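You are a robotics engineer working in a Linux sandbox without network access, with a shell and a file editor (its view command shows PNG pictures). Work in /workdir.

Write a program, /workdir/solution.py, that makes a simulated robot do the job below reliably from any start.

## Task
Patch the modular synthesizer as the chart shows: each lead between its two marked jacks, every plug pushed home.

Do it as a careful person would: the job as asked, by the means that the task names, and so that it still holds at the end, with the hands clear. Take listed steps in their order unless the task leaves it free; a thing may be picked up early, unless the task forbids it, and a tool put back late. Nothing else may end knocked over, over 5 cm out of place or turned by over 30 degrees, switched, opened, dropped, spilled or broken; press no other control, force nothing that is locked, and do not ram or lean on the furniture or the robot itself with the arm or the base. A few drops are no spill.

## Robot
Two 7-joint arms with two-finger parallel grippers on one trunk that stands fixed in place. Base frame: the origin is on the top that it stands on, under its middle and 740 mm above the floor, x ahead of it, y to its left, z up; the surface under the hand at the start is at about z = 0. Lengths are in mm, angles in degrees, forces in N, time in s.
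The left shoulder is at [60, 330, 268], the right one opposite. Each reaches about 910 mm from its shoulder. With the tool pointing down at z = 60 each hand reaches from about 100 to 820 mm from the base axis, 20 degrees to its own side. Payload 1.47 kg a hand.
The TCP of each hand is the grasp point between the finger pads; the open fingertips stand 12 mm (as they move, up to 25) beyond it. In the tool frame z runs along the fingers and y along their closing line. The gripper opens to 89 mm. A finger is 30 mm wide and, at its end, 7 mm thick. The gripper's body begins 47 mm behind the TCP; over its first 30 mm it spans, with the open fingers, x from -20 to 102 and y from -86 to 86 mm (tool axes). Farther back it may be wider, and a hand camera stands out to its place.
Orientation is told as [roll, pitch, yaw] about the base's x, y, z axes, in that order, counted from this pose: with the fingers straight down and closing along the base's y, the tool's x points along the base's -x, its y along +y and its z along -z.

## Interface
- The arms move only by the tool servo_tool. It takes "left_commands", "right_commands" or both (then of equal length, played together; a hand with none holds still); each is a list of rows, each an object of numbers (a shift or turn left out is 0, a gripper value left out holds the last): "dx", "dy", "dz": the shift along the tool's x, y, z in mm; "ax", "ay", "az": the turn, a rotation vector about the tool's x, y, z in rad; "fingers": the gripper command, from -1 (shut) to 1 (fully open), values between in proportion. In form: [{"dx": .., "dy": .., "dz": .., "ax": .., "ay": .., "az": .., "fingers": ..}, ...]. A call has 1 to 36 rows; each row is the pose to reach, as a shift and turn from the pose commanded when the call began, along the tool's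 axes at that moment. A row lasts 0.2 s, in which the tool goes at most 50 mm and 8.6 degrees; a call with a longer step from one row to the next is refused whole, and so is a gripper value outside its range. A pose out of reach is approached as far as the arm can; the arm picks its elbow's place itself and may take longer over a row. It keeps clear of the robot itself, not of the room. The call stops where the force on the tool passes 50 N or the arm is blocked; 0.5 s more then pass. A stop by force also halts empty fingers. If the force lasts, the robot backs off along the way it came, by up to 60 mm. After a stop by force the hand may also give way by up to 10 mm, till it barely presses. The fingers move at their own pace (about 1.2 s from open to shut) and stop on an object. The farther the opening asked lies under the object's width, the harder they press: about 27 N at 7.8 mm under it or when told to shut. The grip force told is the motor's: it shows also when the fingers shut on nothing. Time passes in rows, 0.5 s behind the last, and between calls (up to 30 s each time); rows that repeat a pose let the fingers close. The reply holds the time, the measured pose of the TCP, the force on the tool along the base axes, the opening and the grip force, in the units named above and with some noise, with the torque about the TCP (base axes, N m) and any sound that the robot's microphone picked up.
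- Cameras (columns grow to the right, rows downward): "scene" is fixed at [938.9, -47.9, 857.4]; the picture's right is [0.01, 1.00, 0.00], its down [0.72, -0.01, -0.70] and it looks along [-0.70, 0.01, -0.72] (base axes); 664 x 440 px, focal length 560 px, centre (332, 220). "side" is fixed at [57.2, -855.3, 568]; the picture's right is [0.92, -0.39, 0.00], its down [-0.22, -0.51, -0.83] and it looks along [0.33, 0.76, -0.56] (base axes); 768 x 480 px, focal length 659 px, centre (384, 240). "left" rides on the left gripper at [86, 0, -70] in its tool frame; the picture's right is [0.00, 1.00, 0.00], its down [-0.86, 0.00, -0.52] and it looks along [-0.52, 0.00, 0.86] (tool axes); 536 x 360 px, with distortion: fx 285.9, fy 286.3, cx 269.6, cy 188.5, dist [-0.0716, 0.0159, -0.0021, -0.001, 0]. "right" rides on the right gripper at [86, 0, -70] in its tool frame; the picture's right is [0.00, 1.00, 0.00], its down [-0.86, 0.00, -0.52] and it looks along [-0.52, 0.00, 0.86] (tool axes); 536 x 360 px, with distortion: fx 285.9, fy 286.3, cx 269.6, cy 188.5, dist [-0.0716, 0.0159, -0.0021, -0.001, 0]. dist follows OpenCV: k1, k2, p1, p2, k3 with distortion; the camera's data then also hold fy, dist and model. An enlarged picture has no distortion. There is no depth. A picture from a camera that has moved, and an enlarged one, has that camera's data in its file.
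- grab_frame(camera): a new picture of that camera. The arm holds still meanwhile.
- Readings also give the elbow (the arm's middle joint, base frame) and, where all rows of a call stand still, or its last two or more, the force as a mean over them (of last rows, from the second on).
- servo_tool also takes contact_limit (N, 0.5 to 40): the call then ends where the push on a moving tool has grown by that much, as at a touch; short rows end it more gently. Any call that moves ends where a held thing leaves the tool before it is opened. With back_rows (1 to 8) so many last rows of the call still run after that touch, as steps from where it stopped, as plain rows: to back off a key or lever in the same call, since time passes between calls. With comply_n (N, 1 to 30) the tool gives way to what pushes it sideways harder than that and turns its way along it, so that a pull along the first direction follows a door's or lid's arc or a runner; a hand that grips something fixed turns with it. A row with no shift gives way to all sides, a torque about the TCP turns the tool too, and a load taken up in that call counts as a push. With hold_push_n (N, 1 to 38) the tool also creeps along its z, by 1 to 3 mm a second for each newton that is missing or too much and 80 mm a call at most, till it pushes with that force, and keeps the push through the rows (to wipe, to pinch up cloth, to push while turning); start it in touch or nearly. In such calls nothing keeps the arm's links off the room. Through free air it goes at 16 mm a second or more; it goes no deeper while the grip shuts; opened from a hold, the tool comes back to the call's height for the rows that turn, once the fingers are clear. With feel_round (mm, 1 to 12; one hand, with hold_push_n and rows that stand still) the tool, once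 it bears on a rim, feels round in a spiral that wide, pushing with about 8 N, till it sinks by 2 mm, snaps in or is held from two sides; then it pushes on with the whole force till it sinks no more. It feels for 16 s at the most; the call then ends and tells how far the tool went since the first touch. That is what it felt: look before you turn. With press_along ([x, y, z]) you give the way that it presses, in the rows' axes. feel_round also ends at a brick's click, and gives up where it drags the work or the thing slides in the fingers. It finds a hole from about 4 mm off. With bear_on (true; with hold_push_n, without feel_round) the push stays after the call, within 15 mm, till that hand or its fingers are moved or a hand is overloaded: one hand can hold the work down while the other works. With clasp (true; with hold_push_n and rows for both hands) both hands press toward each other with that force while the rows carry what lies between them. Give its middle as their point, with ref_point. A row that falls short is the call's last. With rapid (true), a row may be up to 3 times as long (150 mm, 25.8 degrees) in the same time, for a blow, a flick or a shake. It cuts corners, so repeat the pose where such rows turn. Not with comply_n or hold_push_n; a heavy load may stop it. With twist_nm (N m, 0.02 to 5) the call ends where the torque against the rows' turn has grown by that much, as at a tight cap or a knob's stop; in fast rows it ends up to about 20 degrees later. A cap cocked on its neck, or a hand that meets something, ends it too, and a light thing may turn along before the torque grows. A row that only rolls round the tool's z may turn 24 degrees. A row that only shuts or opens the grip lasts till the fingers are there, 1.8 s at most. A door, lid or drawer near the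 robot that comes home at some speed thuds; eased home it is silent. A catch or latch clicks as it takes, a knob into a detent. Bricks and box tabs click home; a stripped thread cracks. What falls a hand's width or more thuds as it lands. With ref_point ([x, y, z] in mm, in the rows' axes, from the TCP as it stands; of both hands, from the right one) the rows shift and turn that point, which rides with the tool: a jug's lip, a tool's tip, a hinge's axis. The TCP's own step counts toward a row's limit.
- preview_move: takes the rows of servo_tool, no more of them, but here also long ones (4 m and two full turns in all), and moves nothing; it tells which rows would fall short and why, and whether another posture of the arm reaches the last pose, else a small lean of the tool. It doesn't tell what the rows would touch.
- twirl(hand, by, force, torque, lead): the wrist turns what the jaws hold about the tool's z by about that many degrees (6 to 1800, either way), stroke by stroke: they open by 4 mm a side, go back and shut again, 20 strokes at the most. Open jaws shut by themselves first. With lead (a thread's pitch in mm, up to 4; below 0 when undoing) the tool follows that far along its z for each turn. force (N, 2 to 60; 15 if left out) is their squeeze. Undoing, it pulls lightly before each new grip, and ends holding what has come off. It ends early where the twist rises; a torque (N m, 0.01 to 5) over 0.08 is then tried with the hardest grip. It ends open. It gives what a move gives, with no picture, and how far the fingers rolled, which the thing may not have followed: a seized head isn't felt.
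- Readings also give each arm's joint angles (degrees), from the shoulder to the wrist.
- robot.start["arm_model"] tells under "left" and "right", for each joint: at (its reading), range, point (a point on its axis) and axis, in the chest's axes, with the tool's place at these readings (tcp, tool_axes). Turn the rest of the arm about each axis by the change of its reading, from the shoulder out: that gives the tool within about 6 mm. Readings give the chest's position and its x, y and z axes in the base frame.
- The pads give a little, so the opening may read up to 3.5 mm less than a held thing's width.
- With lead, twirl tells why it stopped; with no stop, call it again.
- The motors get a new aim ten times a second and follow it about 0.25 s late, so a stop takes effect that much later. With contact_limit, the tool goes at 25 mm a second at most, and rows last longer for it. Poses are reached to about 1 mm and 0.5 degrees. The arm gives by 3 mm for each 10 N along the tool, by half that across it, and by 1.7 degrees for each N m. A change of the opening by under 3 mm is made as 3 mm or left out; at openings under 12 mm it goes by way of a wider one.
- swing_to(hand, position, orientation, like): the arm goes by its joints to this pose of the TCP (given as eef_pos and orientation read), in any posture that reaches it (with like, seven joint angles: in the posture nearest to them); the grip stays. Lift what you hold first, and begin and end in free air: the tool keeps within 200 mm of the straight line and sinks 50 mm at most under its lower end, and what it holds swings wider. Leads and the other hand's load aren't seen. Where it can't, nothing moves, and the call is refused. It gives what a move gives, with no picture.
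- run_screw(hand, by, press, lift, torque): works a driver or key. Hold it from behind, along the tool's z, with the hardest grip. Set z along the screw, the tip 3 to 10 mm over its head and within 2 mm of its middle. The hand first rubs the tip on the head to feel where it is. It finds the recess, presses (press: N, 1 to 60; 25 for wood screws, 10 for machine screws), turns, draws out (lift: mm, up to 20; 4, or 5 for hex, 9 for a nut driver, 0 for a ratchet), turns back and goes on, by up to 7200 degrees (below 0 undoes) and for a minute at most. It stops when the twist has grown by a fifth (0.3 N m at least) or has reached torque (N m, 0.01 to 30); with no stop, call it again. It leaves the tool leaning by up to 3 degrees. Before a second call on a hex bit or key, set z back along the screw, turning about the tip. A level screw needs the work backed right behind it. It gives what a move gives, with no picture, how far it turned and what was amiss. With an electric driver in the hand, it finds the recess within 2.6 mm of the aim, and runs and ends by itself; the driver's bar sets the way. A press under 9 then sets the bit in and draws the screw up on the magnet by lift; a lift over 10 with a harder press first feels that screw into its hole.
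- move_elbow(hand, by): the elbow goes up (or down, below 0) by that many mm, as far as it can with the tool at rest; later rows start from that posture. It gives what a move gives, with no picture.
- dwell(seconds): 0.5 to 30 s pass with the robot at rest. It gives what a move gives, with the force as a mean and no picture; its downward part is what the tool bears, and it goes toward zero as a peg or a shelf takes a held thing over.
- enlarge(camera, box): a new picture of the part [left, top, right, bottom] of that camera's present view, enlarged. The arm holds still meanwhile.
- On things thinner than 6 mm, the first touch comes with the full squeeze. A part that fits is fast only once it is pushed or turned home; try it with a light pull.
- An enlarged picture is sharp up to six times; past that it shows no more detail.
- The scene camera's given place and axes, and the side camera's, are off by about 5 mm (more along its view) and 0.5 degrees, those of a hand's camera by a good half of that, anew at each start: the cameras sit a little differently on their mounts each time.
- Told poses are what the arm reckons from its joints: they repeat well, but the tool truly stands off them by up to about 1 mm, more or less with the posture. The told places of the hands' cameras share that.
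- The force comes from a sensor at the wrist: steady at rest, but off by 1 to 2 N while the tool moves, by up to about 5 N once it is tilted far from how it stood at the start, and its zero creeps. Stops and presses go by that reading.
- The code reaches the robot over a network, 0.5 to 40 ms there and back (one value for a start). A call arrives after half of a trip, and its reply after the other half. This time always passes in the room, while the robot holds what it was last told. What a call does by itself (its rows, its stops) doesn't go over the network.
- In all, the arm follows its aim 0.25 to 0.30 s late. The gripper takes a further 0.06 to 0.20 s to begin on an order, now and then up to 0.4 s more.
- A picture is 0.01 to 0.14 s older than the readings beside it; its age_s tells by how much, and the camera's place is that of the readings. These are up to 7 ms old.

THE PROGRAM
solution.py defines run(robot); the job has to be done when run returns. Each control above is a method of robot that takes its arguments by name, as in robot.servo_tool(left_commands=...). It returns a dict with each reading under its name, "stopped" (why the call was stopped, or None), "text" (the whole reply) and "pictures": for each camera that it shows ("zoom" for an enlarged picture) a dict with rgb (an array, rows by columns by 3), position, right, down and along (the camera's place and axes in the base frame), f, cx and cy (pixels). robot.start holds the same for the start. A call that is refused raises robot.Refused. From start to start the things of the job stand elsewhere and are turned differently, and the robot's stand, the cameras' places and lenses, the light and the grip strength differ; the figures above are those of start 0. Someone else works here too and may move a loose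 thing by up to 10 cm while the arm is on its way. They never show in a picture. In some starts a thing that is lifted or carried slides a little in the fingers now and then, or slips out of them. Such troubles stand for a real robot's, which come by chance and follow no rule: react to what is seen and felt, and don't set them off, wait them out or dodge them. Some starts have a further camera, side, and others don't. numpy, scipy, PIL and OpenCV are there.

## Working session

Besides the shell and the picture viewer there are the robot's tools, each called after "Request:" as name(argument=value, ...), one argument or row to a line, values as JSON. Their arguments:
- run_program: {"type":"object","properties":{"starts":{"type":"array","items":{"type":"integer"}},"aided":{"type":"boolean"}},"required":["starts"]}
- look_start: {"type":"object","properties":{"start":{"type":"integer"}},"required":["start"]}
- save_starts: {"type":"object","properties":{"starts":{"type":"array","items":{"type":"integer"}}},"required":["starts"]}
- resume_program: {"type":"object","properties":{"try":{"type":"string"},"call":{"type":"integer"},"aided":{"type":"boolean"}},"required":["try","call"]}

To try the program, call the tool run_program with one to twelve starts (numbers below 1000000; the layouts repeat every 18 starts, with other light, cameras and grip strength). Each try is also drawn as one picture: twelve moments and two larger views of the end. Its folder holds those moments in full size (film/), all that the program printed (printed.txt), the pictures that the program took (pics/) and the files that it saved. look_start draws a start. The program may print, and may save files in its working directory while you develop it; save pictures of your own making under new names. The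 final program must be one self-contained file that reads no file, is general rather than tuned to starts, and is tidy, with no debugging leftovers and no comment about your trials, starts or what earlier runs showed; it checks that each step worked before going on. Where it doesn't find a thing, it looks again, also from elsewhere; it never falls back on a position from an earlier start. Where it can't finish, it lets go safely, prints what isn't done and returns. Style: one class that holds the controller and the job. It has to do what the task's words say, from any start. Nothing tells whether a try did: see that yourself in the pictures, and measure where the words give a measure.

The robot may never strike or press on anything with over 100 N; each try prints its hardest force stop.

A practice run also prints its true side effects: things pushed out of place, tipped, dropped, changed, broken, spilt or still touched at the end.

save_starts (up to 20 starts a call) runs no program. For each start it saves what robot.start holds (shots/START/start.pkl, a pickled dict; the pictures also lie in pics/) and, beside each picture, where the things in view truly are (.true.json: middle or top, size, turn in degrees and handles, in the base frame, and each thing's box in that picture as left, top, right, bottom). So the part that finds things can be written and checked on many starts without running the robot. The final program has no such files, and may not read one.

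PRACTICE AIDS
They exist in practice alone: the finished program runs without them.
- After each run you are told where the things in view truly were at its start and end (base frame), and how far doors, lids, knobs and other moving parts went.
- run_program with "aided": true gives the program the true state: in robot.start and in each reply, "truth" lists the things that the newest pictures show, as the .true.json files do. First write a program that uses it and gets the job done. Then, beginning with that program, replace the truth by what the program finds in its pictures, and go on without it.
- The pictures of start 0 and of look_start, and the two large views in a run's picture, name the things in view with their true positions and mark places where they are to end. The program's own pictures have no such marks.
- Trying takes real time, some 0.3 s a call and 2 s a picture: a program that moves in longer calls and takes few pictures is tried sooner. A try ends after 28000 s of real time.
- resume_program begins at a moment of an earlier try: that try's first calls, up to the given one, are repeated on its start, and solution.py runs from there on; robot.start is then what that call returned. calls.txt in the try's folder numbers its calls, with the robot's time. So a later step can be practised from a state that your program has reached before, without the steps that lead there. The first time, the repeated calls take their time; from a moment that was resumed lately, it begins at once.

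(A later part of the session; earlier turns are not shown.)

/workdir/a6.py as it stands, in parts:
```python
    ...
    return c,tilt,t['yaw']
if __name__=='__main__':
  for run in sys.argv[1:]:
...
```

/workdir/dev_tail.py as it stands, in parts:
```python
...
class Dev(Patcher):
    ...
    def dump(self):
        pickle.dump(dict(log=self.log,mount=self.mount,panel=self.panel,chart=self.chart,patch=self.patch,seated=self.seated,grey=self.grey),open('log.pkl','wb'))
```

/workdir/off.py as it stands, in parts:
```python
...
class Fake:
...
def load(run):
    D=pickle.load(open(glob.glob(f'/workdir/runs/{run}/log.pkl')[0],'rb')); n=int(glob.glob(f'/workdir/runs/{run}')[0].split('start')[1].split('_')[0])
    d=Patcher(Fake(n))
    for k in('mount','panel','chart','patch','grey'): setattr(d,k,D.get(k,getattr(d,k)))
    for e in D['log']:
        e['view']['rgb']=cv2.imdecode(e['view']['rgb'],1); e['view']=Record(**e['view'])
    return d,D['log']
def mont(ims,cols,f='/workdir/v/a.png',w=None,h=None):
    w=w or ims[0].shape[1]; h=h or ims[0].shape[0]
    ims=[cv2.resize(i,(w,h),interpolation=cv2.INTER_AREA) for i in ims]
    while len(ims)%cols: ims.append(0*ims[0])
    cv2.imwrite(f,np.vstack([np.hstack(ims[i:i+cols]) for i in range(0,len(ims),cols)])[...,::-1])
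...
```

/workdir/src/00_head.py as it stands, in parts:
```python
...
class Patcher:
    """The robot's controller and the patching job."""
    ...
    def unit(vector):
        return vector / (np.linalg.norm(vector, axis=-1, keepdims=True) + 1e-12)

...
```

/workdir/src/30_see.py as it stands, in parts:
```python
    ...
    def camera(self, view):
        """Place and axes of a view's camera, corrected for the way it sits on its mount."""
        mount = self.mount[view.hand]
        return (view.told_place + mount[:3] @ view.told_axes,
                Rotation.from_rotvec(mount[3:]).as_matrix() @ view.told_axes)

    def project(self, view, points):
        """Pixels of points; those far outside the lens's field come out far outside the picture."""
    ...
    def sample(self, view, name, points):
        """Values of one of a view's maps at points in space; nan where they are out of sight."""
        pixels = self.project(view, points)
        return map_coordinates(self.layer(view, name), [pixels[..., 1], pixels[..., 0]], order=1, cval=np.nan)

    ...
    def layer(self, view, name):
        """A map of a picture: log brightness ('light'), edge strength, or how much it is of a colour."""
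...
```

Request:
run_program(
  starts=[1,3,8,11],
  aided=true,
)

```text
start 1: the program ran to its end; ended at 297 s after 337 calls; force stops 0; side effects: none; picture: runs/010_start1/film.png
truly, at the start (base frame, mm): red patch lead middle [298.0, 259.0, 4.0]; red patch plug middle [161.0, 283.0, 8.0], turned -94.0 degrees; red patch plug middle [157.0, 235.0, 8.0], turned -94.0 degrees; blue patch lead middle [514.0, 434.0, 4.0]; blue patch plug middle [375.0, 409.0, 8.0], turned -70.0 degrees; blue patch plug middle [391.0, 364.0, 8.0], turned -70.0 degrees; yellow patch lead middle [304.0, -383.0, 4.0]; yellow patch plug middle [179.0, -317.0, 8.0], turned -108.0 degrees; yellow patch plug middle [164.0, -363.0, 8.0], turned -108.0 degrees; green patch lead middle [276.0, -226.0, 4.0]; green patch plug middle [137.0, -197.0, 8.0], turned -75.0 degrees; green patch plug middle [149.0, -243.0, 8.0], turned -75.0 degrees; modular rate knob middle [412.0, 178.0, 62.0], turned to 135.0 degrees (shut 0.0, open 270.0); modular pitch knob middle [412.0, 114.0, 62.0], turned to 135.0 degrees (shut 0.0, open 270.0); modular tone knob middle [412.0, 30.0, 62.0], turned to 135.0 degrees (shut 0.0, open 270.0); modular volume knob middle [412.0, -138.0, 62.0], turned to 135.0 degrees (shut 0.0, open 270.0)
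truly, at the end (base frame, mm): red patch lead middle [298.0, 259.0, 4.0]; red patch plug middle [161.0, 283.0, 8.0], turned -94.0 degrees; red patch plug middle [157.0, 235.0, 8.0], turned -94.0 degrees; blue patch lead middle [307.0, 86.0, 168.0]; blue patch plug middle [338.0, 178.0, 60.0], turned 127.0 degrees; blue patch plug middle [338.0, 30.0, 60.0], turned -123.0 degrees; yellow patch lead middle [304.0, -383.0, 4.0]; yellow patch plug middle [179.0, -317.0, 8.0], turned -108.0 degrees; yellow patch plug middle [164.0, -363.0, 8.0], turned -108.0 degrees; green patch lead middle [321.0, -236.0, 57.0]; green patch plug middle [338.0, -138.0, 60.0], turned -126.0 degrees; green patch plug middle [335.0, -402.0, 8.0], turned 101.0 degrees; modular rate knob middle [412.0, 178.0, 62.0], turned to 135.0 degrees (shut 0.0, open 270.0)
truly, parts that move: modular rate knob turns from 0 (shut) to 270 (open) degrees: 135 at the start, 135 to 135 on the way, 135 at the end; modular pitch knob turns from 0 (shut) to 270 (open) degrees: 135 at the start, 135 to 135 on the way, 135 at the end; modular tone knob turns from 0 (shut) to 270 (open) degrees: 135 at the start, 135 to 135 on the way, 135 at the end; modular volume knob turns from 0 (shut) to 270 (open) degrees: 135 at the start, 135 to 135 on the way, 135 at the end; modular decay knob turns from 0 (shut) to 270 (open) degrees: 135 at the start, 135 to 135 on the way, 135 at the end
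{'LFO SINE': 'blue', 'FILTER CUTOFF': 'blue', 'AMP LEVEL': 'green'}

start 3: the program ran to its end; ended at 298 s after 328 calls; force stops 0; side effects: none; picture: runs/010_start3/film.png
truly, at the start (base frame, mm): red patch lead middle [468.0, 237.0, 4.0]; red patch plug middle [327.0, 218.0, 8.0], turned -73.0 degrees; red patch plug middle [342.0, 172.0, 8.0], turned -73.0 degrees; blue patch lead middle [382.0, 246.0, 10.0]; blue patch plug middle [264.0, 321.0, 8.0], turned -113.0 degrees; blue patch plug middle [245.0, 277.0, 8.0], turned -113.0 degrees; yellow patch lead middle [410.0, -491.0, 4.0]; yellow patch plug middle [278.0, -439.0, 8.0], turned -101.0 degrees; yellow patch plug middle [268.0, -486.0, 8.0], turned -101.0 degrees; green patch lead middle [335.0, -380.0, 4.0]; green patch plug middle [198.0, -347.0, 8.0], turned -93.0 degrees; green patch plug middle [195.0, -395.0, 8.0], turned -93.0 degrees; modular rate knob middle [412.0, 78.0, 62.0], turned to 135.0 degrees (shut 0.0, open 270.0); modular pitch knob middle [412.0, 14.0, 62.0], turned to 135.0 degrees (shut 0.0, open 270.0); modular volume knob middle [412.0, -238.0, 62.0], turned to 135.0 degrees (shut 0.0, open 270.0); modular decay knob middle [412.0, -154.0, 62.0], turned to 135.0 degrees (shut 0.0, open 270.0)
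truly, at the end (base frame, mm): red patch lead middle [468.0, 236.0, 4.0]; red patch plug middle [327.0, 218.0, 8.0], turned -73.0 degrees; red patch plug middle [342.0, 172.0, 8.0], turned -73.0 degrees; blue patch lead middle [365.0, 30.0, 80.0]; blue patch plug middle [338.0, 78.0, 60.0], turned 127.0 degrees; blue patch plug middle [358.0, 103.0, 60.0], turned -100.0 degrees; yellow patch lead middle [328.0, -255.0, 75.0]; yellow patch plug middle [314.0, -428.0, 8.0], turned 149.0 degrees; yellow patch plug middle [293.0, -212.0, 60.0], turned 137.0 degrees; green patch lead middle [321.0, -293.0, 54.0]; green patch plug middle [150.0, -297.0, 8.0], turned 88.0 degrees; green patch plug middle [338.0, -238.0, 60.0], turned 30.0 degrees; modular volume knob middle [412.0, -238.0, 62.0], turned to 135.0 degrees (shut 0.0, open 270.0)
truly, parts that move: modular rate knob turns from 0 (shut) to 270 (open) degrees: 135 at the start, 135 to 135 on the way, 135 at the end; modular pitch knob turns from 0 (shut) to 270 (open) degrees: 135 at the start, 135 to 135 on the way, 135 at the end; modular volume knob turns from 0 (shut) to 270 (open) degrees: 135 at the start, 135 to 135 on the way, 135 at the end; modular decay knob turns from 0 (shut) to 270 (open) degrees: 135 at the start, 135 to 135 on the way, 135 at the end; modular tone knob turns from 0 (shut) to 270 (open) degrees: 135 at the start, 135 to 135 on the way, 135 at the end
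{'LFO SINE': 'blue', 'AMP LEVEL': 'green', 'AMP IN': 'yellow'}

start 8: the program ran to its end; ended at 275 s after 263 calls; force stops 0; side effects: none; picture: runs/010_start8/film.png
truly, at the start (base frame, mm): red patch lead middle [416.0, 377.0, 4.0]; red patch plug middle [276.0, 363.0, 8.0], turned -74.0 degrees; red patch plug middle [289.0, 317.0, 8.0], turned -74.0 degrees; blue patch lead middle [476.0, 516.0, 4.0]; blue patch plug middle [340.0, 480.0, 8.0], turned -66.0 degrees; blue patch plug middle [360.0, 436.0, 8.0], turned -66.0 degrees; yellow patch lead middle [307.0, -276.0, 4.0]; yellow patch plug middle [172.0, -234.0, 8.0], turned -97.0 degrees; yellow patch plug middle [166.0, -282.0, 8.0], turned -97.0 degrees; green patch lead middle [466.0, -293.0, 4.0]; green patch plug middle [342.0, -224.0, 8.0], turned -109.0 degrees; green patch plug middle [326.0, -270.0, 8.0], turned -109.0 degrees; modular rate knob middle [412.0, 228.0, 62.0], turned to 135.0 degrees (shut 0.0, open 270.0); modular pitch knob middle [412.0, 164.0, 62.0], turned to 135.0 degrees (shut 0.0, open 270.0); modular volume knob middle [412.0, -88.0, 62.0], turned to 135.0 degrees (shut 0.0, open 270.0); modular decay knob middle [412.0, -4.0, 62.0], turned to 135.0 degrees (shut 0.0, open 270.0)
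truly, at the end (base frame, mm): red patch lead middle [417.0, 375.0, 4.0]; red patch plug middle [275.0, 363.0, 8.0], turned -77.0 degrees; red patch plug middle [289.0, 317.0, 8.0], turned -74.0 degrees; blue patch lead middle [392.0, 250.0, 80.0]; blue patch plug middle [338.0, 228.0, 60.0], turned 138.0 degrees; blue patch plug middle [321.0, 400.0, 12.0], turned 17.0 degrees; yellow patch lead middle [307.0, -276.0, 4.0]; yellow patch plug middle [172.0, -234.0, 8.0], turned -97.0 degrees; yellow patch plug middle [166.0, -282.0, 8.0], turned -97.0 degrees; green patch lead middle [350.0, -44.0, 198.0]; green patch plug middle [338.0, -4.0, 60.0], turned -70.0 degrees; green patch plug middle [338.0, -88.0, 60.0], turned -162.0 degrees; modular rate knob middle [412.0, 228.0, 62.0], turned to 135.0 degrees (shut 0.0, open 270.0); drum hoop middle [560.0, -575.0, 15.0], turned 90.0 degrees; modular pitch knob middle [412.0, 164.0, 62.0], turned to 135.0 degrees (shut 0.0, open 270.0)
truly, parts that move: modular rate knob turns from 0 (shut) to 270 (open) degrees: 135 at the start, 135 to 135 on the way, 135 at the end; modular pitch knob turns from 0 (shut) to 270 (open) degrees: 135 at the start, 135 to 135 on the way, 135 at the end; modular volume knob turns from 0 (shut) to 270 (open) degrees: 135 at the start, 135 to 135 on the way, 135 at the end; modular decay knob turns from 0 (shut) to 270 (open) degrees: 135 at the start, 135 to 135 on the way, 135 at the end; modular tone knob turns from 0 (shut) to 270 (open) degrees: 135 at the start, 135 to 135 on the way, 135 at the end
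{'LFO SINE': 'blue', 'AMP LEVEL': 'green', 'ENV OUT': 'green'}

start 11: the program ran to its end; ended at 287 s after 304 calls; force stops 0; side effects: none; picture: runs/010_start11/film.png
truly, at the start (base frame, mm): red patch lead middle [245.0, 133.0, 28.0]; red patch plug middle [187.0, 249.0, 8.0], turned -117.0 degrees; red patch plug middle [171.0, 205.0, 8.0], turned -110.0 degrees; blue patch lead middle [356.0, 342.0, 4.0]; blue patch plug middle [231.0, 407.0, 8.0], turned -108.0 degrees; blue patch plug middle [216.0, 362.0, 8.0], turned -108.0 degrees; yellow patch lead middle [397.0, -329.0, 4.0]; yellow patch plug middle [256.0, -332.0, 8.0], turned -79.0 degrees; yellow patch plug middle [265.0, -379.0, 8.0], turned -79.0 degrees; green patch lead middle [240.0, -152.0, 4.0]; green patch plug middle [154.0, -98.0, 8.0], turned -57.0 degrees; green patch plug middle [180.0, -138.0, 8.0], turned -57.0 degrees; modular volume knob middle [412.0, -88.0, 62.0], turned to 135.0 degrees (shut 0.0, open 270.0); modular decay knob middle [412.0, -4.0, 62.0], turned to 135.0 degrees (shut 0.0, open 270.0); modular rate knob middle [412.0, 228.0, 62.0], turned to 135.0 degrees (shut 0.0, open 270.0); modular pitch knob middle [412.0, 164.0, 62.0], turned to 135.0 degrees (shut 0.0, open 270.0)
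truly, at the end (base frame, mm): red patch lead middle [245.0, 133.0, 28.0]; red patch plug middle [187.0, 249.0, 8.0], turned -117.0 degrees; red patch plug middle [171.0, 205.0, 8.0], turned -110.0 degrees; blue patch lead middle [368.0, 139.0, 104.0]; blue patch plug middle [338.0, 228.0, 60.0], turned 138.0 degrees; blue patch plug middle [338.0, 80.0, 60.0], turned 36.0 degrees; yellow patch lead middle [298.0, -110.0, 68.0]; yellow patch plug middle [235.0, -274.0, 10.0], turned 149.0 degrees; yellow patch plug middle [293.0, -62.0, 60.0], turned 126.0 degrees; green patch lead middle [270.0, -153.0, 64.0]; green patch plug middle [338.0, -88.0, 60.0], turned -126.0 degrees; green patch plug middle [194.0, -133.0, 8.0], turned -46.0 degrees; modular rate knob middle [412.0, 228.0, 62.0], turned to 135.0 degrees (shut 0.0, open 270.0); drum hoop middle [560.0, -575.0, 15.0], turned 90.0 degrees; modular pitch knob middle [412.0, 164.0, 62.0], turned to 135.0 degrees (shut 0.0, open 270.0)
truly, parts that move: modular volume knob turns from 0 (shut) to 270 (open) degrees: 135 at the start, 135 to 135 on the way, 135 at the end; modular decay knob turns from 0 (shut) to 270 (open) degrees: 135 at the start, 135 to 135 on the way, 135 at the end; modular rate knob turns from 0 (shut) to 270 (open) degrees: 135 at the start, 135 to 135 on the way, 135 at the end; modular pitch knob turns from 0 (shut) to 270 (open) degrees: 135 at the start, 135 to 135 on the way, 135 at the end; modular tone knob turns from 0 (shut) to 270 (open) degrees: 135 at the start, 135 to 135 on the way, 135 at the end
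{'LFO SINE': 'blue', 'FILTER CUTOFF': 'blue', 'AMP LEVEL': 'green', 'AMP IN': 'yellow'}
```

```bash
cd /workdir; cat > a7.py <<'EOF'
from off import *
import pickle
# dataset of strips
S=[]
for run in ('010_start1','010_start3','010_start8','010_start11'):
    d,L=load(run)
    i=0
    while i<len(L):
        if L[i]['tag']=='strip':
            e=L[i]; S.append(dict(run=run,i=i,wide=L[i-1]['view'],views=[x['view'] for x in L[i:i+4]],guess=e['arg'][0],held=e['held'],pose=e['pose'],truth=L[i-1]['truth'],mount=d.mount,grey=d.grey,panel=d.panel)); i+=4
        else: i+=1
pickle.dump(S,open('strips.pkl','wb'))
print(len(S)); print([(k,s['guess'].colour[0],'H' if s['held'] else 'L') for k,s in enumerate(S)])
ks=[1,2,3]
mont([S[k]['views'][j].rgb for j in range(4) for k in ks],3)
EOF
python3 a7.py
```

```text
90
[(0, 'b', 'L'), (1, 'b', 'L'), (2, 'b', 'H'), (3, 'b', 'H'), (4, 'b', 'H'), (5, 'b', 'L'), (6, 'b', 'H'), (7, 'b', 'H'), (8, 'b', 'H'), (9, 'b', 'H'), (10, 'g', 'L'), (11, 'g', 'L'), (12, 'g', 'H'), (13, 'g', 'H'), (14, 'g', 'H'), (15, 'g', 'L'), (16, 'g', 'L'), (17, 'g', 'H'), (18, 'g', 'H'), (19, 'g', 'H'), (20, 'g', 'H'), (21, 'g', 'H'), (22, 'g', 'H'), (23, 'g', 'H'), (24, 'g', 'H'), (25, 'g', 'H'), (26, 'g', 'H'), (27, 'b', 'L'), (28, 'b', 'L'), (29, 'b', 'H'), (30, 'b', 'H'), (31, 'b', 'H'), (32, 'b', 'L'), (33, 'b', 'L'), (34, 'b', 'H'), (35, 'b', 'H'), (36, 'b', 'H'), (37, 'b', 'H'), (38, 'b', 'H'), (39, 'b', 'H'), (40, 'b', 'H'), (41, 'b', 'H'), (42, 'b', 'H'), (43, 'b', 'H'), (44, 'g', 'L'), (45, 'g', 'H'), (46, 'g', 'H'), (47, 'g', 'H'), (48, 'y', 'L'), (49, 'y', 'L'), (50, 'y', 'H'), (51, 'y', 'H'), (52, 'y', 'H'), (53, 'b', 'L'), (54, 'b', 'L'), (55, 'b', 'H'), (56, 'b', 'H'), (57, 'b', 'H'), (58, 'b', 'L'), (59, 'g', 'L'), (60, 'g', 'H'), (61, 'g', 'H'),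 (62, 'g', 'H'), (63, 'g', 'H'), (64, 'g', 'L'), (65, 'g', 'L'), (66, 'g', 'H'), (67, 'g', 'H'), (68, 'g', 'H'), (69, 'b', 'L'), (70, 'b', 'H'), (71, 'b', 'H'), (72, 'b', 'H'), (73, 'b', 'L'), (74, 'b', 'L'), (75, 'b', 'H'), (76, 'b', 'H'), (77, 'b', 'H'), (78, 'g', 'L'), (79, 'g', 'L'), (80, 'g', 'H'), (81, 'g', 'H'), (82, 'g', 'H'), (83, 'g', 'H'), (84, 'g', 'H'), (85, 'y', 'L'), (86, 'y', 'L'), (87, 'y', 'H'), (88, 'y', 'H'), (89, 'y', 'H')]
```

View /workdir/v/a.png

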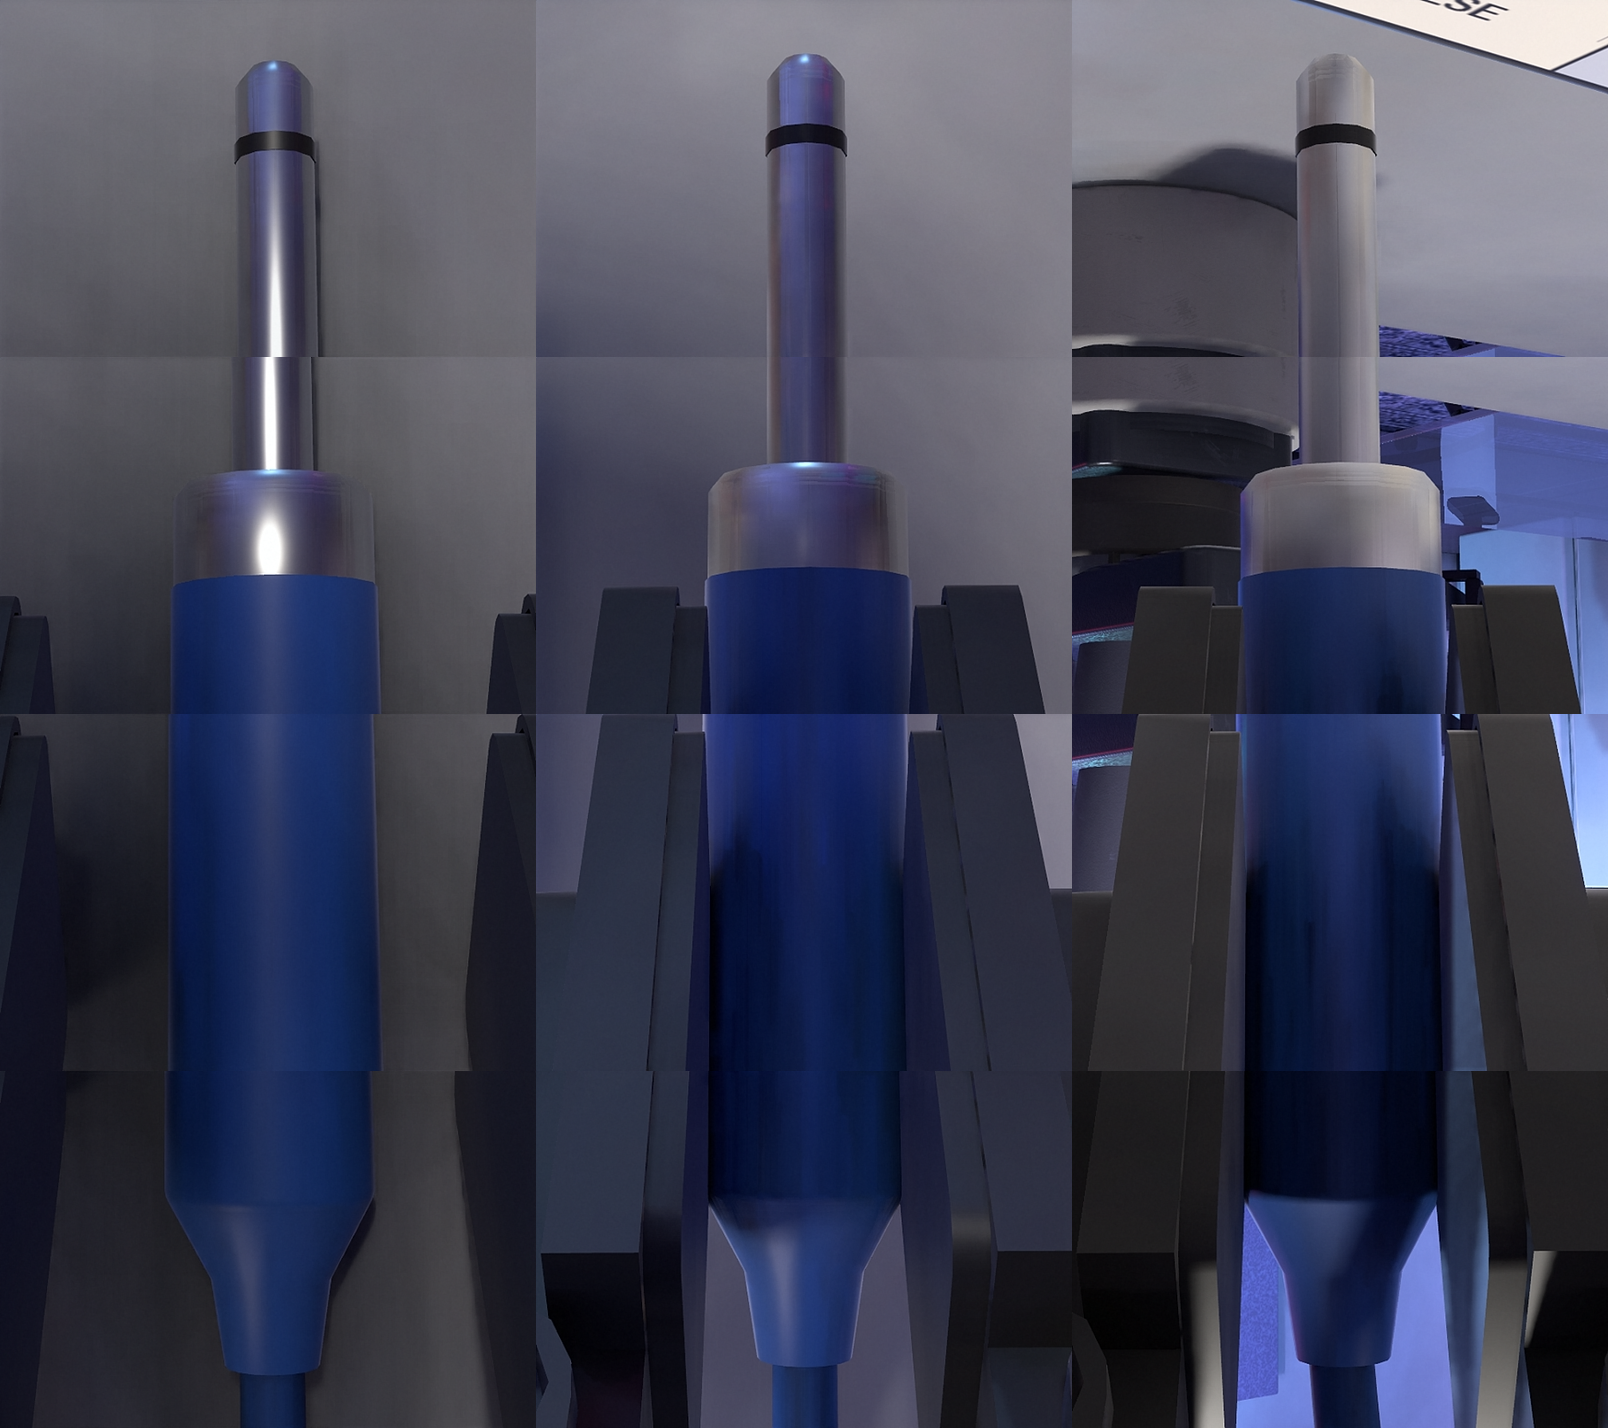

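```bash
cd /workdir && cat > f1.py <<'EOF'
from off import *
from scipy.ndimage import gaussian_filter1d
S=pickle.load(open('strips.pkl','rb'))
d=Patcher(Fake(1))
def use(s): d.mount,d.grey,d.panel=s['mount'],s['grey'],s['panel']
# rectified picture of lying plugs: silhouette plane
ims=[]
for k in (1,11,28,49,54,86):
    s=S[k]; use(s); g=s['guess']; g=Record(**vars(g))
    t=min([t for t in s['truth'] if t['name']==g.colour+' patch plug'],key=lambda t:np.linalg.norm(g.tip-36*g.axis-t['centre']))
    lens=d.camera(s['views'][0])[0]
    off=lens-g.tip; off-= (off@g.axis)*g.axis; side=np.cross(g.axis,d.unit(off))
    ss,yy=np.meshgrid(np.arange(-4,92,1/12),np.arange(-10,10,1/12))
    P=g.tip-ss[...,None]*g.axis+yy[...,None]*side
    out=np.zeros(ss.shape+(3,),np.uint8)
    for v in s['views']:
        px=d.project(v,P).astype(np.float32)
        im=cv2.remap(v.rgb,px[...,0],px[...,1],cv2.INTER_LINEAR); ok=(px[...,0]>1)&(px[...,0]<534)&(px[...,1]>1)&(px[...,1]<355); out[ok]=im[ok]
    for x in range(0,91,5): cv2.line(out,((x+4)*12,0),((x+4)*12,14 if x%10==0 else 7),(255,255,0))
    ims.append(out); print(k,t['centre'],t['tilt'],g.tip,g.axis)
mont(ims[:4],1)
EOF
python3 f1.py
```

```text
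1 [375.0, 409.0, 8.0] 90 [341.6 396.7   7. ] [-0.9 -0.3 -0. ]
11 [137.0, -197.0, 8.0] 90 [ 103.3 -206.2    7.4] [-1.  -0.3 -0. ]
28 [264.0, 321.0, 8.0] 90 [232.8 334.5   7.4] [-0.9  0.4 -0. ]
49 [268.0, -486.0, 8.0] 90 [ 232.9 -479.5    6.2] [-1.   0.2 -0. ]
54 [340.0, 480.0, 8.0] 90 [306.7 465.1   5.8] [-0.9 -0.4 -0. ]
86 [265.0, -379.0, 8.0] 90 [ 229.9 -384.6    8.1] [-1.  -0.2 -0. ]
```

View /workdir/v/a.png

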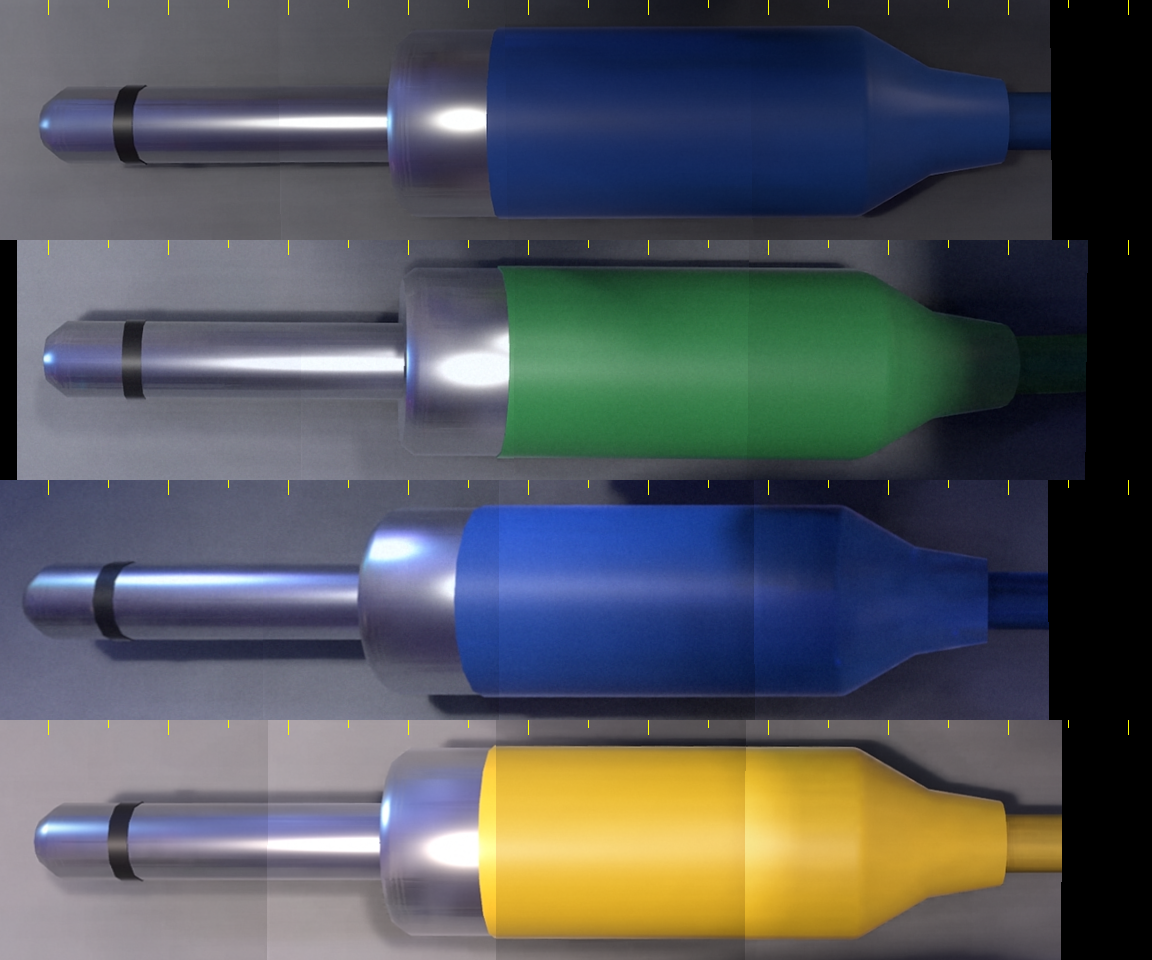

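```bash
cd /workdir && cat > f2.py <<'EOF'
from off import *
from scipy.ndimage import gaussian_filter1d
import time
S=pickle.load(open('strips.pkl','rb'))
# outline pieces: s0,r0,s1,r1,count ; hoops: s, r, count
SIDES=[(0.4,1.9,1.9,3.0,2),(3,3.1,6,3.1,2),(10,3.1,27,3.1,4),(32,7.6,37,7.6,3),(39,7.8,66,7.8,6),(68.6,7.47,73.4,4.8,7),(74.6,4.4,79.4,3.65,3)]
HOOPS=[(7.1,3.2,7,1),(8.7,3.2,7,-1),(38,7.8,15,0)]
def table(SIDES,HOOPS):
    rows=[]
    for g,(s0,r0,s1,r1,n) in enumerate(SIDES):
        for side in(-1,1):
            rows+=[(s,r,(r1-r0)/(s1-s0),side,0,0,g) for s,r in zip(np.linspace(s0,s1,n),np.linspace(r0,r1,n))]
    for g,(s,r,n,pol) in enumerate(HOOPS):
        rows+=[(s,r,0,0,a,pol,len(SIDES)+g) for a in np.linspace(-1.1,1.1,n)]
    return np.array(rows,float)
T=table(SIDES,HOOPS)
class F(Patcher):
    def edges(self,lens,tip,axis):
        s,r,k,side,ang=self.T[:,:5].T[...,None]
        a=(lens-tip)@axis; off=lens-tip-a*axis
        ang=ang+side*np.arccos(np.clip((r-k*(a+s))/np.linalg.norm(off),-1,1))
        out=np.cos(ang)*self.unit(off)+np.sin(ang)*np.cross(axis,self.unit(off))
        pts=tip-s*axis+r*out
        along=np.where(side!=0,k*out-axis,np.cross(axis,out))
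        across=self.unit(np.cross(along,pts-lens))
        across*=np.sign(np.sum(across*np.where(side!=0,out,axis),1,keepdims=True))
        return pts,across
    def responses(self,views,colour,pts,across,steps):
        P=pts[:,None]+steps[:,None]*across[:,None]
        R=[]
        for v in views:
            self.layer(v,'light')
            if 'root' not in v.maps:
                rgb=cv2.GaussianBlur(v.rgb.astype(np.float32),(0,0),0.7)
                for i in range(3): v.maps['c%d'%i]=np.sqrt(rgb[...,i]+4)+0*v.maps['light']
                v.maps['root']=1
            c=np.array([self.sample(v,'c%d'%i,P) for i in range(3)])
            px=np.linalg.norm(self.project(v,pts+across)-self.project(v,pts),axis=1)[:,None]
            g=np.gradient(c,steps,axis=2)/px
            mag=np.linalg.norm(g,axis=0); pol=self.T[:,5:6]
            mag=np.where(pol!=0,np.maximum(pol*g.sum(0)/1.73,0),mag)
            tint=self.sample(v,colour,P-0.5*across[:,None])-self.sample(v,colour,P+0.5*across[:,None])
            mag=np.where((self.T[:,0:1]==self.T[-1,0])&(self.T[:,3:4]==0),mag*np.clip(2*tint,0,1),mag)
            R.append(mag)
        R=np.array(R); R=np.nansum(R,0)/np.maximum(np.isfinite(R).sum(0),1)
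        return R/(R+self.g0)
    g0=0.5
    def fit(self,views,plug,prior,spans=(1.0,0.5,0.25,0.12,0.06,0.03),N=500):
        """prior: 5x5 sqrt information about (shift xyz, swing1, swing2)"""
        lens=self.camera(views[0])[0]; tip,axis=plug.tip,plug.axis
        steps=np.arange(-4,4.01,0.04)
        p1=self.unit(np.cross(axis,lens-tip)); piv=np.array([p1,np.cross(p1,axis)])
        def moved(x):
            ax=self.unit(plug.axis+x[3:]@piv); return plug.tip+x[:3]+38*(ax-plug.axis),ax
        x=np.zeros(5)
        for sig in spans:
            tip,axis=moved(x)
            pts,across=self.edges(lens,tip,axis)
            J=np.array([np.sum((self.edges(lens,*moved(x+e))[0]-pts)*across,1)*1e3 for e in 1e-3*np.eye(5)])
            R=self.responses(views,plug.colour,pts,across,steps)
            R=gaussian_filter1d(R,sig/0.04,axis=1); R/=R.max(1,keepdims=True)*self.nrm+(1-self.nrm)*R.max()+0.02
            H=J@J.T/len(pts)/sig**2+prior.T@prior
            C=np.linalg.cholesky(np.linalg.inv(H))
            X=np.zeros((1,5))
            for scale in(1.5,0.7,0.3):
                X=np.r_[X,X[self.random.integers(len(X),size=N)]+scale*self.random.normal(size=(N,5))@C.T]
                sc=map_coordinates(R,[np.broadcast_to(np.arange(len(pts)),(len(X),len(pts))),(X@J-steps[0])/0.04],order=1).mean(1)-self.pw*np.sum(((x+X)@prior.T)**2,1)
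                o=np.argsort(-sc)[:12]; X=X[o]
            x=x+X[:5].mean(0)
        tip,axis=moved(x)
        pts,across=self.edges(lens,tip,axis); R=self.responses(views,plug.colour,pts,across,steps)
        return Record(colour=plug.colour,tip=tip,axis=axis,score=sc.max(),R=R,steps=steps)
    nrm=0.5; pw=0.003
d=F(Fake(1)); d.T=T
def use(s): d.mount,d.grey,d.panel=s['mount'],s['grey'],s['panel']
def truth(s):
    g=s['guess']; T=[t for t in s['truth'] if t['name']==g.colour+' patch plug']
    if not T: return None
    t=min(T,key=lambda t:np.linalg.norm(g.tip-36*g.axis-t['centre']))
    return t if np.linalg.norm(g.tip-36*g.axis-t['centre'])<15 else None
def tilt(p): return np.degrees(np.arccos(abs(p.axis[2])))
if __name__=='__main__':
    Rs=[]
    for k,s in enumerate(S):
        use(s); t=truth(s)
        if t is None: continue
        t0=time.time()
        p=d.fit(s['views'],s['guess'],np.diag([1/5,1/5,1/5,8,8]))
        pl,ax=s['pose']; a=p.axis@ax
        print(k,'H' if s['held'] else 'L',p.colour[0],'d',p.tip-36*p.axis-t['centre'],'tilt %.1f true %s'%(tilt(p),t.get('tilt')),'sc %.2f'%p.score,'hand',(p.tip-pl)@ax,'%.1f'%np.degrees(np.arctan2(a[0],a[2])),'%.1fs'%(time.time()-t0))
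        Rs.append(p.R)
    R=np.mean(Rs,0)
    for g in range(10):
        r=R[T[:,6]==g].mean(0); w=np.abs(p.steps)<0.8; print(g,'%.2f'%p.steps[w][r[w].argmax()],'%.2f'%r.max())
EOF
python3 f2.py
```

```text
0 L b d [-0.1  0.1 -0.4] tilt 89.5 true 90 sc 0.76 hand [-14.1   1.4 110.9] 44.5 0.3s
1 L b d [-0.1  0.1 -0.8] tilt 90.0 true 90 sc 0.76 hand [32.8  0.3 62.6] 44.9 0.2s
2 H b d [-0.6 -0.1 -1.5] tilt 89.6 true 90 sc 0.71 hand [32.8  0.1 63.4] 45.4 0.2s
3 H b d [ 0.2  0.  -1.3] tilt 0.4 true 0 sc 0.73 hand [33.6 -0.3 63.5] 45.0 0.2s
4 H b d [ 1.  -0.4  6.2] tilt 2.9 true 0 sc 0.51 hand [28.2 -1.  58.2] 44.2 0.2s
5 L b d [ 0.1 -0.4 -0.6] tilt 89.8 true 90 sc 0.77 hand [  1.    0.1 110.2] 54.3 0.2s
6 H b d [ 0.5 -0.7 -1.1] tilt 89.6 true 90 sc 0.71 hand [38.  -0.3 59.3] 54.4 0.2s
7 H b d [ 0.6 -0.3  0.4] tilt 0.9 true 1 sc 0.75 hand [39.1  0.2 58.4] 54.9 0.3s
8 H b d [3.1 0.7 5.4] tilt 2.2 true 1 sc 0.19 hand [35.5 -0.  54.9] 51.9 0.2s
9 H b d [ 1.2 -1.6 -6. ] tilt 6.1 true 1 sc 0.45 hand [46.6  0.7 58.9] 59.7 0.3s
10 L g d [ 0.4 -0.1 -0. ] tilt 89.7 true 90 sc 0.79 hand [ 13.6   0.3 107.1] 62.2 0.3s
11 L g d [ 0.5 -0.1 -0.6] tilt 89.8 true 90 sc 0.74 hand [45.1  0.4 49.9] 61.6 0.3s
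12 H g d [ 0.7 -0.4  0.7] tilt 89.8 true 90 sc 0.70 hand [45.3 -0.1 49.1] 61.6 0.3s
13 H g d [ 1.  -0.7  0.4] tilt 0.5 true 0 sc 0.74 hand [45.6 -0.1 50. ] 62.3 0.3s
14 H g d [2.4 1.8 6.3] tilt 10.2 true 0 sc 0.41 hand [38.3 -2.3 49.9] 56.5 0.3s
15 L g d [ 0.2  0.3 -0.4] tilt 80.4 true 80 sc 0.78 hand [  7.8   1.2 110.2] 52.4 0.3s
16 L g d [ 0.2  0.  -0.4] tilt 80.6 true 80 sc 0.75 hand [43.4  0.7 53.6] 52.6 0.3s
17 H g d [ 0.8  0.1 -0.4] tilt 80.6 true 81 sc 0.70 hand [43.7  0.1 53.3] 52.6 0.2s
18 H g d [ 1.3 -0.3 -0. ] tilt 8.6 true 9 sc 0.75 hand [44.   0.2 54.5] 53.4 0.3s
19 H g d [ 0.9 -0.6 -1.4] tilt 3.0 true 9 sc 0.20 hand [47.4 -1.1 51.7] 59.2 0.3s
20 H g d [-0.8  0.2 -0.7] tilt 8.2 true 9 sc 0.83 hand [46.   0.6 53. ] 53.7 0.2s
21 H g d [ 5.5 -0.9  1.1] tilt 9.1 true 9 sc 0.82 hand [40.9 -0.3 58.8] 52.8 0.2s
22 H g d [0.7 0.2 0.2] tilt 8.8 true 9 sc 0.74 hand [44.   0.3 54.5] 53.4 0.3s
23 H g d [0.7 0.3 0.5] tilt 8.8 true 9 sc 0.73 hand [44.   0.5 54.3] 53.3 0.3s
24 H g d [ 0.7 -0.1 -0.4] tilt 8.8 true 9 sc 0.76 hand [44.2  0.4 54.2] 53.3 0.3s
25 H g d [0.8 0.  0.1] tilt 8.7 true 9 sc 0.76 hand [44.   0.6 54.4] 53.3 0.3s
26 H g d [ 0.6  0.4 -0.1] tilt 8.6 true 9 sc 0.74 hand [43.9  0.4 54.3] 53.3 0.3s
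27 L b d [ 0.7  0.5 -0.2] tilt 89.3 true 90 sc 0.71 hand [-31.9   1.5 106.8] 34.5 0.3s
28 L b d [ 0.6  0.1 -0.4] tilt 89.6 true 90 sc 0.75 hand [25.  -1.  69.3] 34.8 0.3s
29 H b d [ 0.1  0.7 -1. ] tilt 89.8 true 90 sc 0.72 hand [24.9  0.4 69.7] 35.4 0.3s
30 H b d [-0.2  0.4 -0.8] tilt 0.9 true 1 sc 0.77 hand [26.  -0.6 69.8] 35.6 0.3s
31 H b d [ 2.2 -1.5  5.1] tilt 2.0 true 1 sc 0.57 hand [22.8  1.4 64.8] 34.9 0.3s
32 L b d [ 0.3 -0.1  1. ] tilt 83.7 true 84 sc 0.75 hand [-18.4   1.9 110.4] 38.9 0.3s
33 L b d [ 0.2 -0.2  0.1] tilt 83.9 true 84 sc 0.73 hand [31.1  0.4 66.2] 38.9 0.3s
34 H b d [ 0.2  0.5 -1.6] tilt 84.6 true 84 sc 0.70 hand [30.7  0.1 66.6] 39.7 0.3s
35 H b d [ 0.1 -0.1 -0.9] tilt 5.0 true 5 sc 0.66 hand [31.8 -0.6 66. ] 40.1 0.3s
36 H b d [-3.   2.8  4.3] tilt 1.0 true 5 sc 0.21 hand [30.  -5.  60.6] 45.3 0.2s
37 H b d [-2.1 -0.5 -2.9] tilt 8.8 true 5 sc 0.62 hand [30.7 -1.1 70.5] 36.1 0.3s
38 H b d [-3.5 -2.   3.1] tilt 4.1 true 5 sc 0.75 hand [26.8 -0.7 65.6] 41.1 0.3s
39 H b d [ 0.3  0.4 -0.7] tilt 4.9 true 5 sc 0.76 hand [32.4  0.1 65.5] 40.4 0.2s
40 H b d [-0.7 -0.4 -0.4] tilt 3.9 true 5 sc 0.77 hand [32.4  0.  65.2] 41.0 0.2s
41 H b d [-0.5  0.4 -1.1] tilt 4.7 true 5 sc 0.76 hand [32.5 -0.2 65.7] 40.7 0.3s
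42 H b d [ 0.5  0.4 -0.8] tilt 4.9 true 5 sc 0.77 hand [32.1  0.1 65.4] 40.0 0.3s
43 H b d [ 0.1  0.2 -0.3] tilt 4.8 true 5 sc 0.77 hand [32.2 -0.  65.3] 40.0 0.3s
44 L g d [-1.4  0.  -0.2] tilt 89.6 true 90 sc 0.82 hand [-30.6   0.6 106.6] 34.4 0.3s
45 H g d [-1.7  0.2 -1.8] tilt 89.7 true 90 sc 0.67 hand [24.2  0.8 71.8] 35.1 0.3s
46 H g d [-1.2  0.8 -1.3] tilt 1.0 true 1 sc 0.74 hand [24.1  2.  70.7] 35.0 0.3s
47 H g d [-3.2  3.   0.9] tilt 8.7 true 1 sc 0.44 hand [18.6  7.1 71.4] 31.9 0.3s
48 L y d [-0.6 -0.1 -0.4] tilt 89.3 true 90 sc 0.80 hand [-12.9   0.6 111.9] 44.3 0.3s
49 L y d [-0.5 -0.3 -1.1] tilt 89.5 true 90 sc 0.78 hand [32.3  0.5 63.4] 44.4 0.3s
50 H y d [-1.3  0.8 -2.1] tilt 89.5 true 90 sc 0.75 hand [33.3 -0.1 64.4] 45.4 0.3s
51 H y d [ 0.4 -0.3 -2.1] tilt 10.4 true 1 sc 0.52 hand [30.1  1.3 67.6] 34.7 0.3s
52 H y d [-1.1 -0.6  0.7] tilt 0.1 true 1 sc -0.00 hand [32.1  0.  62.4] 45.0 0.1s
53 L b d [-0.8 -0.1 -1.4] tilt 89.5 true 90 sc 0.76 hand [-13.6  -0.1 111.2] 44.6 0.3s
54 L b d [-1.  -0.  -1.9] tilt 90.0 true 90 sc 0.78 hand [31.5  1.3 63.1] 45.0 0.3s
55 H b d [-1.3 -0.5 -2.3] tilt 89.9 true 90 sc 0.72 hand [31.9  0.9 64.8] 44.9 0.3s
56 H b d [-0.3 -1.1 -1.5] tilt 0.2 true 0 sc 0.74 hand [32.9 -0.2 64.1] 44.9 0.3s
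57 H b d [-3.2 -1.5  2.9] tilt 6.7 true 0 sc 0.53 hand [27.  -5.9 63.5] 42.5 0.3s
58 L b d [ 0.6  1.  -0.7] tilt 77.2 true 77 sc 0.75 hand [ -4.9   1.2 112.5] 41.1 0.3s
59 L g d [1.7 0.6 0.7] tilt 88.6 true 89 sc 0.78 hand [-33.1   0.4 106.4] 33.3 0.3s
60 H g d [ 1.4 -0.1  0.6] tilt 89.2 true 90 sc 0.66 hand [21.7  0.3 70.3] 34.0 0.3s
61 H g d [ 0.7 -0.8 -0. ] tilt 0.4 true 0 sc 0.72 hand [21.5  0.1 71.2] 35.6 0.3s
62 H g d [-2.2 10.2  2.9] tilt 10.3 true 0 sc 0.18 hand [33.2  3.8 58.7] 44.3 0.2s
63 H g d [-2.4  3.8 -0.8] tilt 6.5 true 0 sc 0.51 hand [22.9 -3.  71.4] 29.0 0.3s
64 L g d [1.1 0.3 1.7] tilt 61.5 true 63 sc 0.81 hand [-25.5  -4.2 109.9] 28.9 0.3s
65 L g d [0.9 0.2 0.9] tilt 62.2 true 63 sc 0.79 hand [33.3 -0.2 63. ] 50.4 0.3s
66 H g d [1.2 0.2 1.1] tilt 62.1 true 63 sc 0.79 hand [32.9  0.3 62.5] 50.4 0.3s
67 H g d [ 1.1 -0.3 -0.1] tilt 6.1 true 6 sc 0.72 hand [34.   1.1 62.4] 51.0 0.3s
68 H g d [ 3.6 -0.7  1.5] tilt 0.1 true 6 sc -0.00 hand [32.1 -0.  62.4] 45.0 0.1s
69 L b d [ 0.7  1.2 -0.2] tilt 89.5 true 90 sc 0.83 hand [-30.9  -0.2 106.9] 34.6 0.3s
70 H b d [-0.   1.  -1.6] tilt 89.6 true 90 sc 0.74 hand [23.5  0.8 70.4] 35.4 0.3s
71 H b d [-0.6  0.1 -1.8] tilt 0.9 true 1 sc 0.75 hand [25.9 -0.6 70.8] 35.9 0.3s
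72 H b d [1.3 0.3 8.2] tilt 1.0 true 1 sc 0.52 hand [21.4  0.9 61.8] 36.2 0.3s
73 L b d [ 0.1  1.2 -0.6] tilt 89.9 true 90 sc 0.81 hand [ 14.1  -0.5 108.4] 62.1 0.3s
74 L b d [ 0.1  1.3 -1.3] tilt 89.9 true 90 sc 0.76 hand [45.  -0.3 49.5] 61.9 0.2s
75 H b d [-0.1  1.1 -1.6] tilt 89.6 true 90 sc 0.70 hand [44.9  1.1 49.8] 61.7 0.3s
76 H b d [-0.2  1.5 -0.7] tilt 0.6 true 1 sc 0.73 hand [46.5  1.3 49.5] 62.2 0.3s
77 H b d [3.8 2.1 8. ] tilt 4.6 true 1 sc 0.43 hand [35.8  0.8 50.6] 58.4 0.3s
78 L g d [-1.8 -0.1  0.7] tilt 89.7 true 90 sc 0.79 hand [ 13.5  -2.7 107.8] 62.3 0.3s
79 L g d [-1.3 -0.1  0.5] tilt 90.0 true 90 sc 0.75 hand [45.7 -0.3 48.7] 61.9 0.3s
80 H g d [-1.4 -0.4  1. ] tilt 89.8 true 90 sc 0.70 hand [45.7  0.5 49. ] 62.1 0.3s
81 H g d [-2.2 -0.   0.7] tilt 0.2 true 0 sc 0.73 hand [46.1 -0.5 47.7] 62.3 0.2s
82 H g d [ 0.5 -2.3 -6.1] tilt 3.8 true 0 sc 0.25 hand [51.4  0.1 51.9] 65.8 0.2s
83 H g d [-4.5  0.6  2.5] tilt 0.7 true 0 sc 0.80 hand [45.5 -1.1 44.9] 62.7 0.2s
84 H g d [-2.1  0.1  0.4] tilt 1.1 true 1 sc 0.51 hand [46.2 -0.3 47. ] 62.7 0.2s
85 L y d [-1.   1.2  1.1] tilt 89.2 true 90 sc 0.81 hand [-32.    0.2 105.3] 34.1 0.2s
86 L y d [-1.   1.3  0.8] tilt 89.7 true 90 sc 0.79 hand [24.6  0.7 69.2] 34.5 0.2s
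87 H y d [-1.1  1.1 -0.3] tilt 89.5 true 90 sc 0.71 hand [24.4  0.7 70.1] 35.3 0.2s
88 H y d [-1.3 -0.   1.2] tilt 1.1 true 1 sc 0.68 hand [23.8  0.4 68.6] 34.9 0.2s
89 H y d [-1.2 -0.3  1.9] tilt 0.3 true 1 sc -0.00 hand [23.4  0.  68. ] 35.0 0.1s
0 -0.08 0.58
1 0.04 0.55
2 0.04 0.55
3 0.20 0.52
4 0.16 0.43
5 0.00 0.62
6 -0.04 0.63
7 0.00 0.71
8 0.00 0.68
9 0.00 0.60
```

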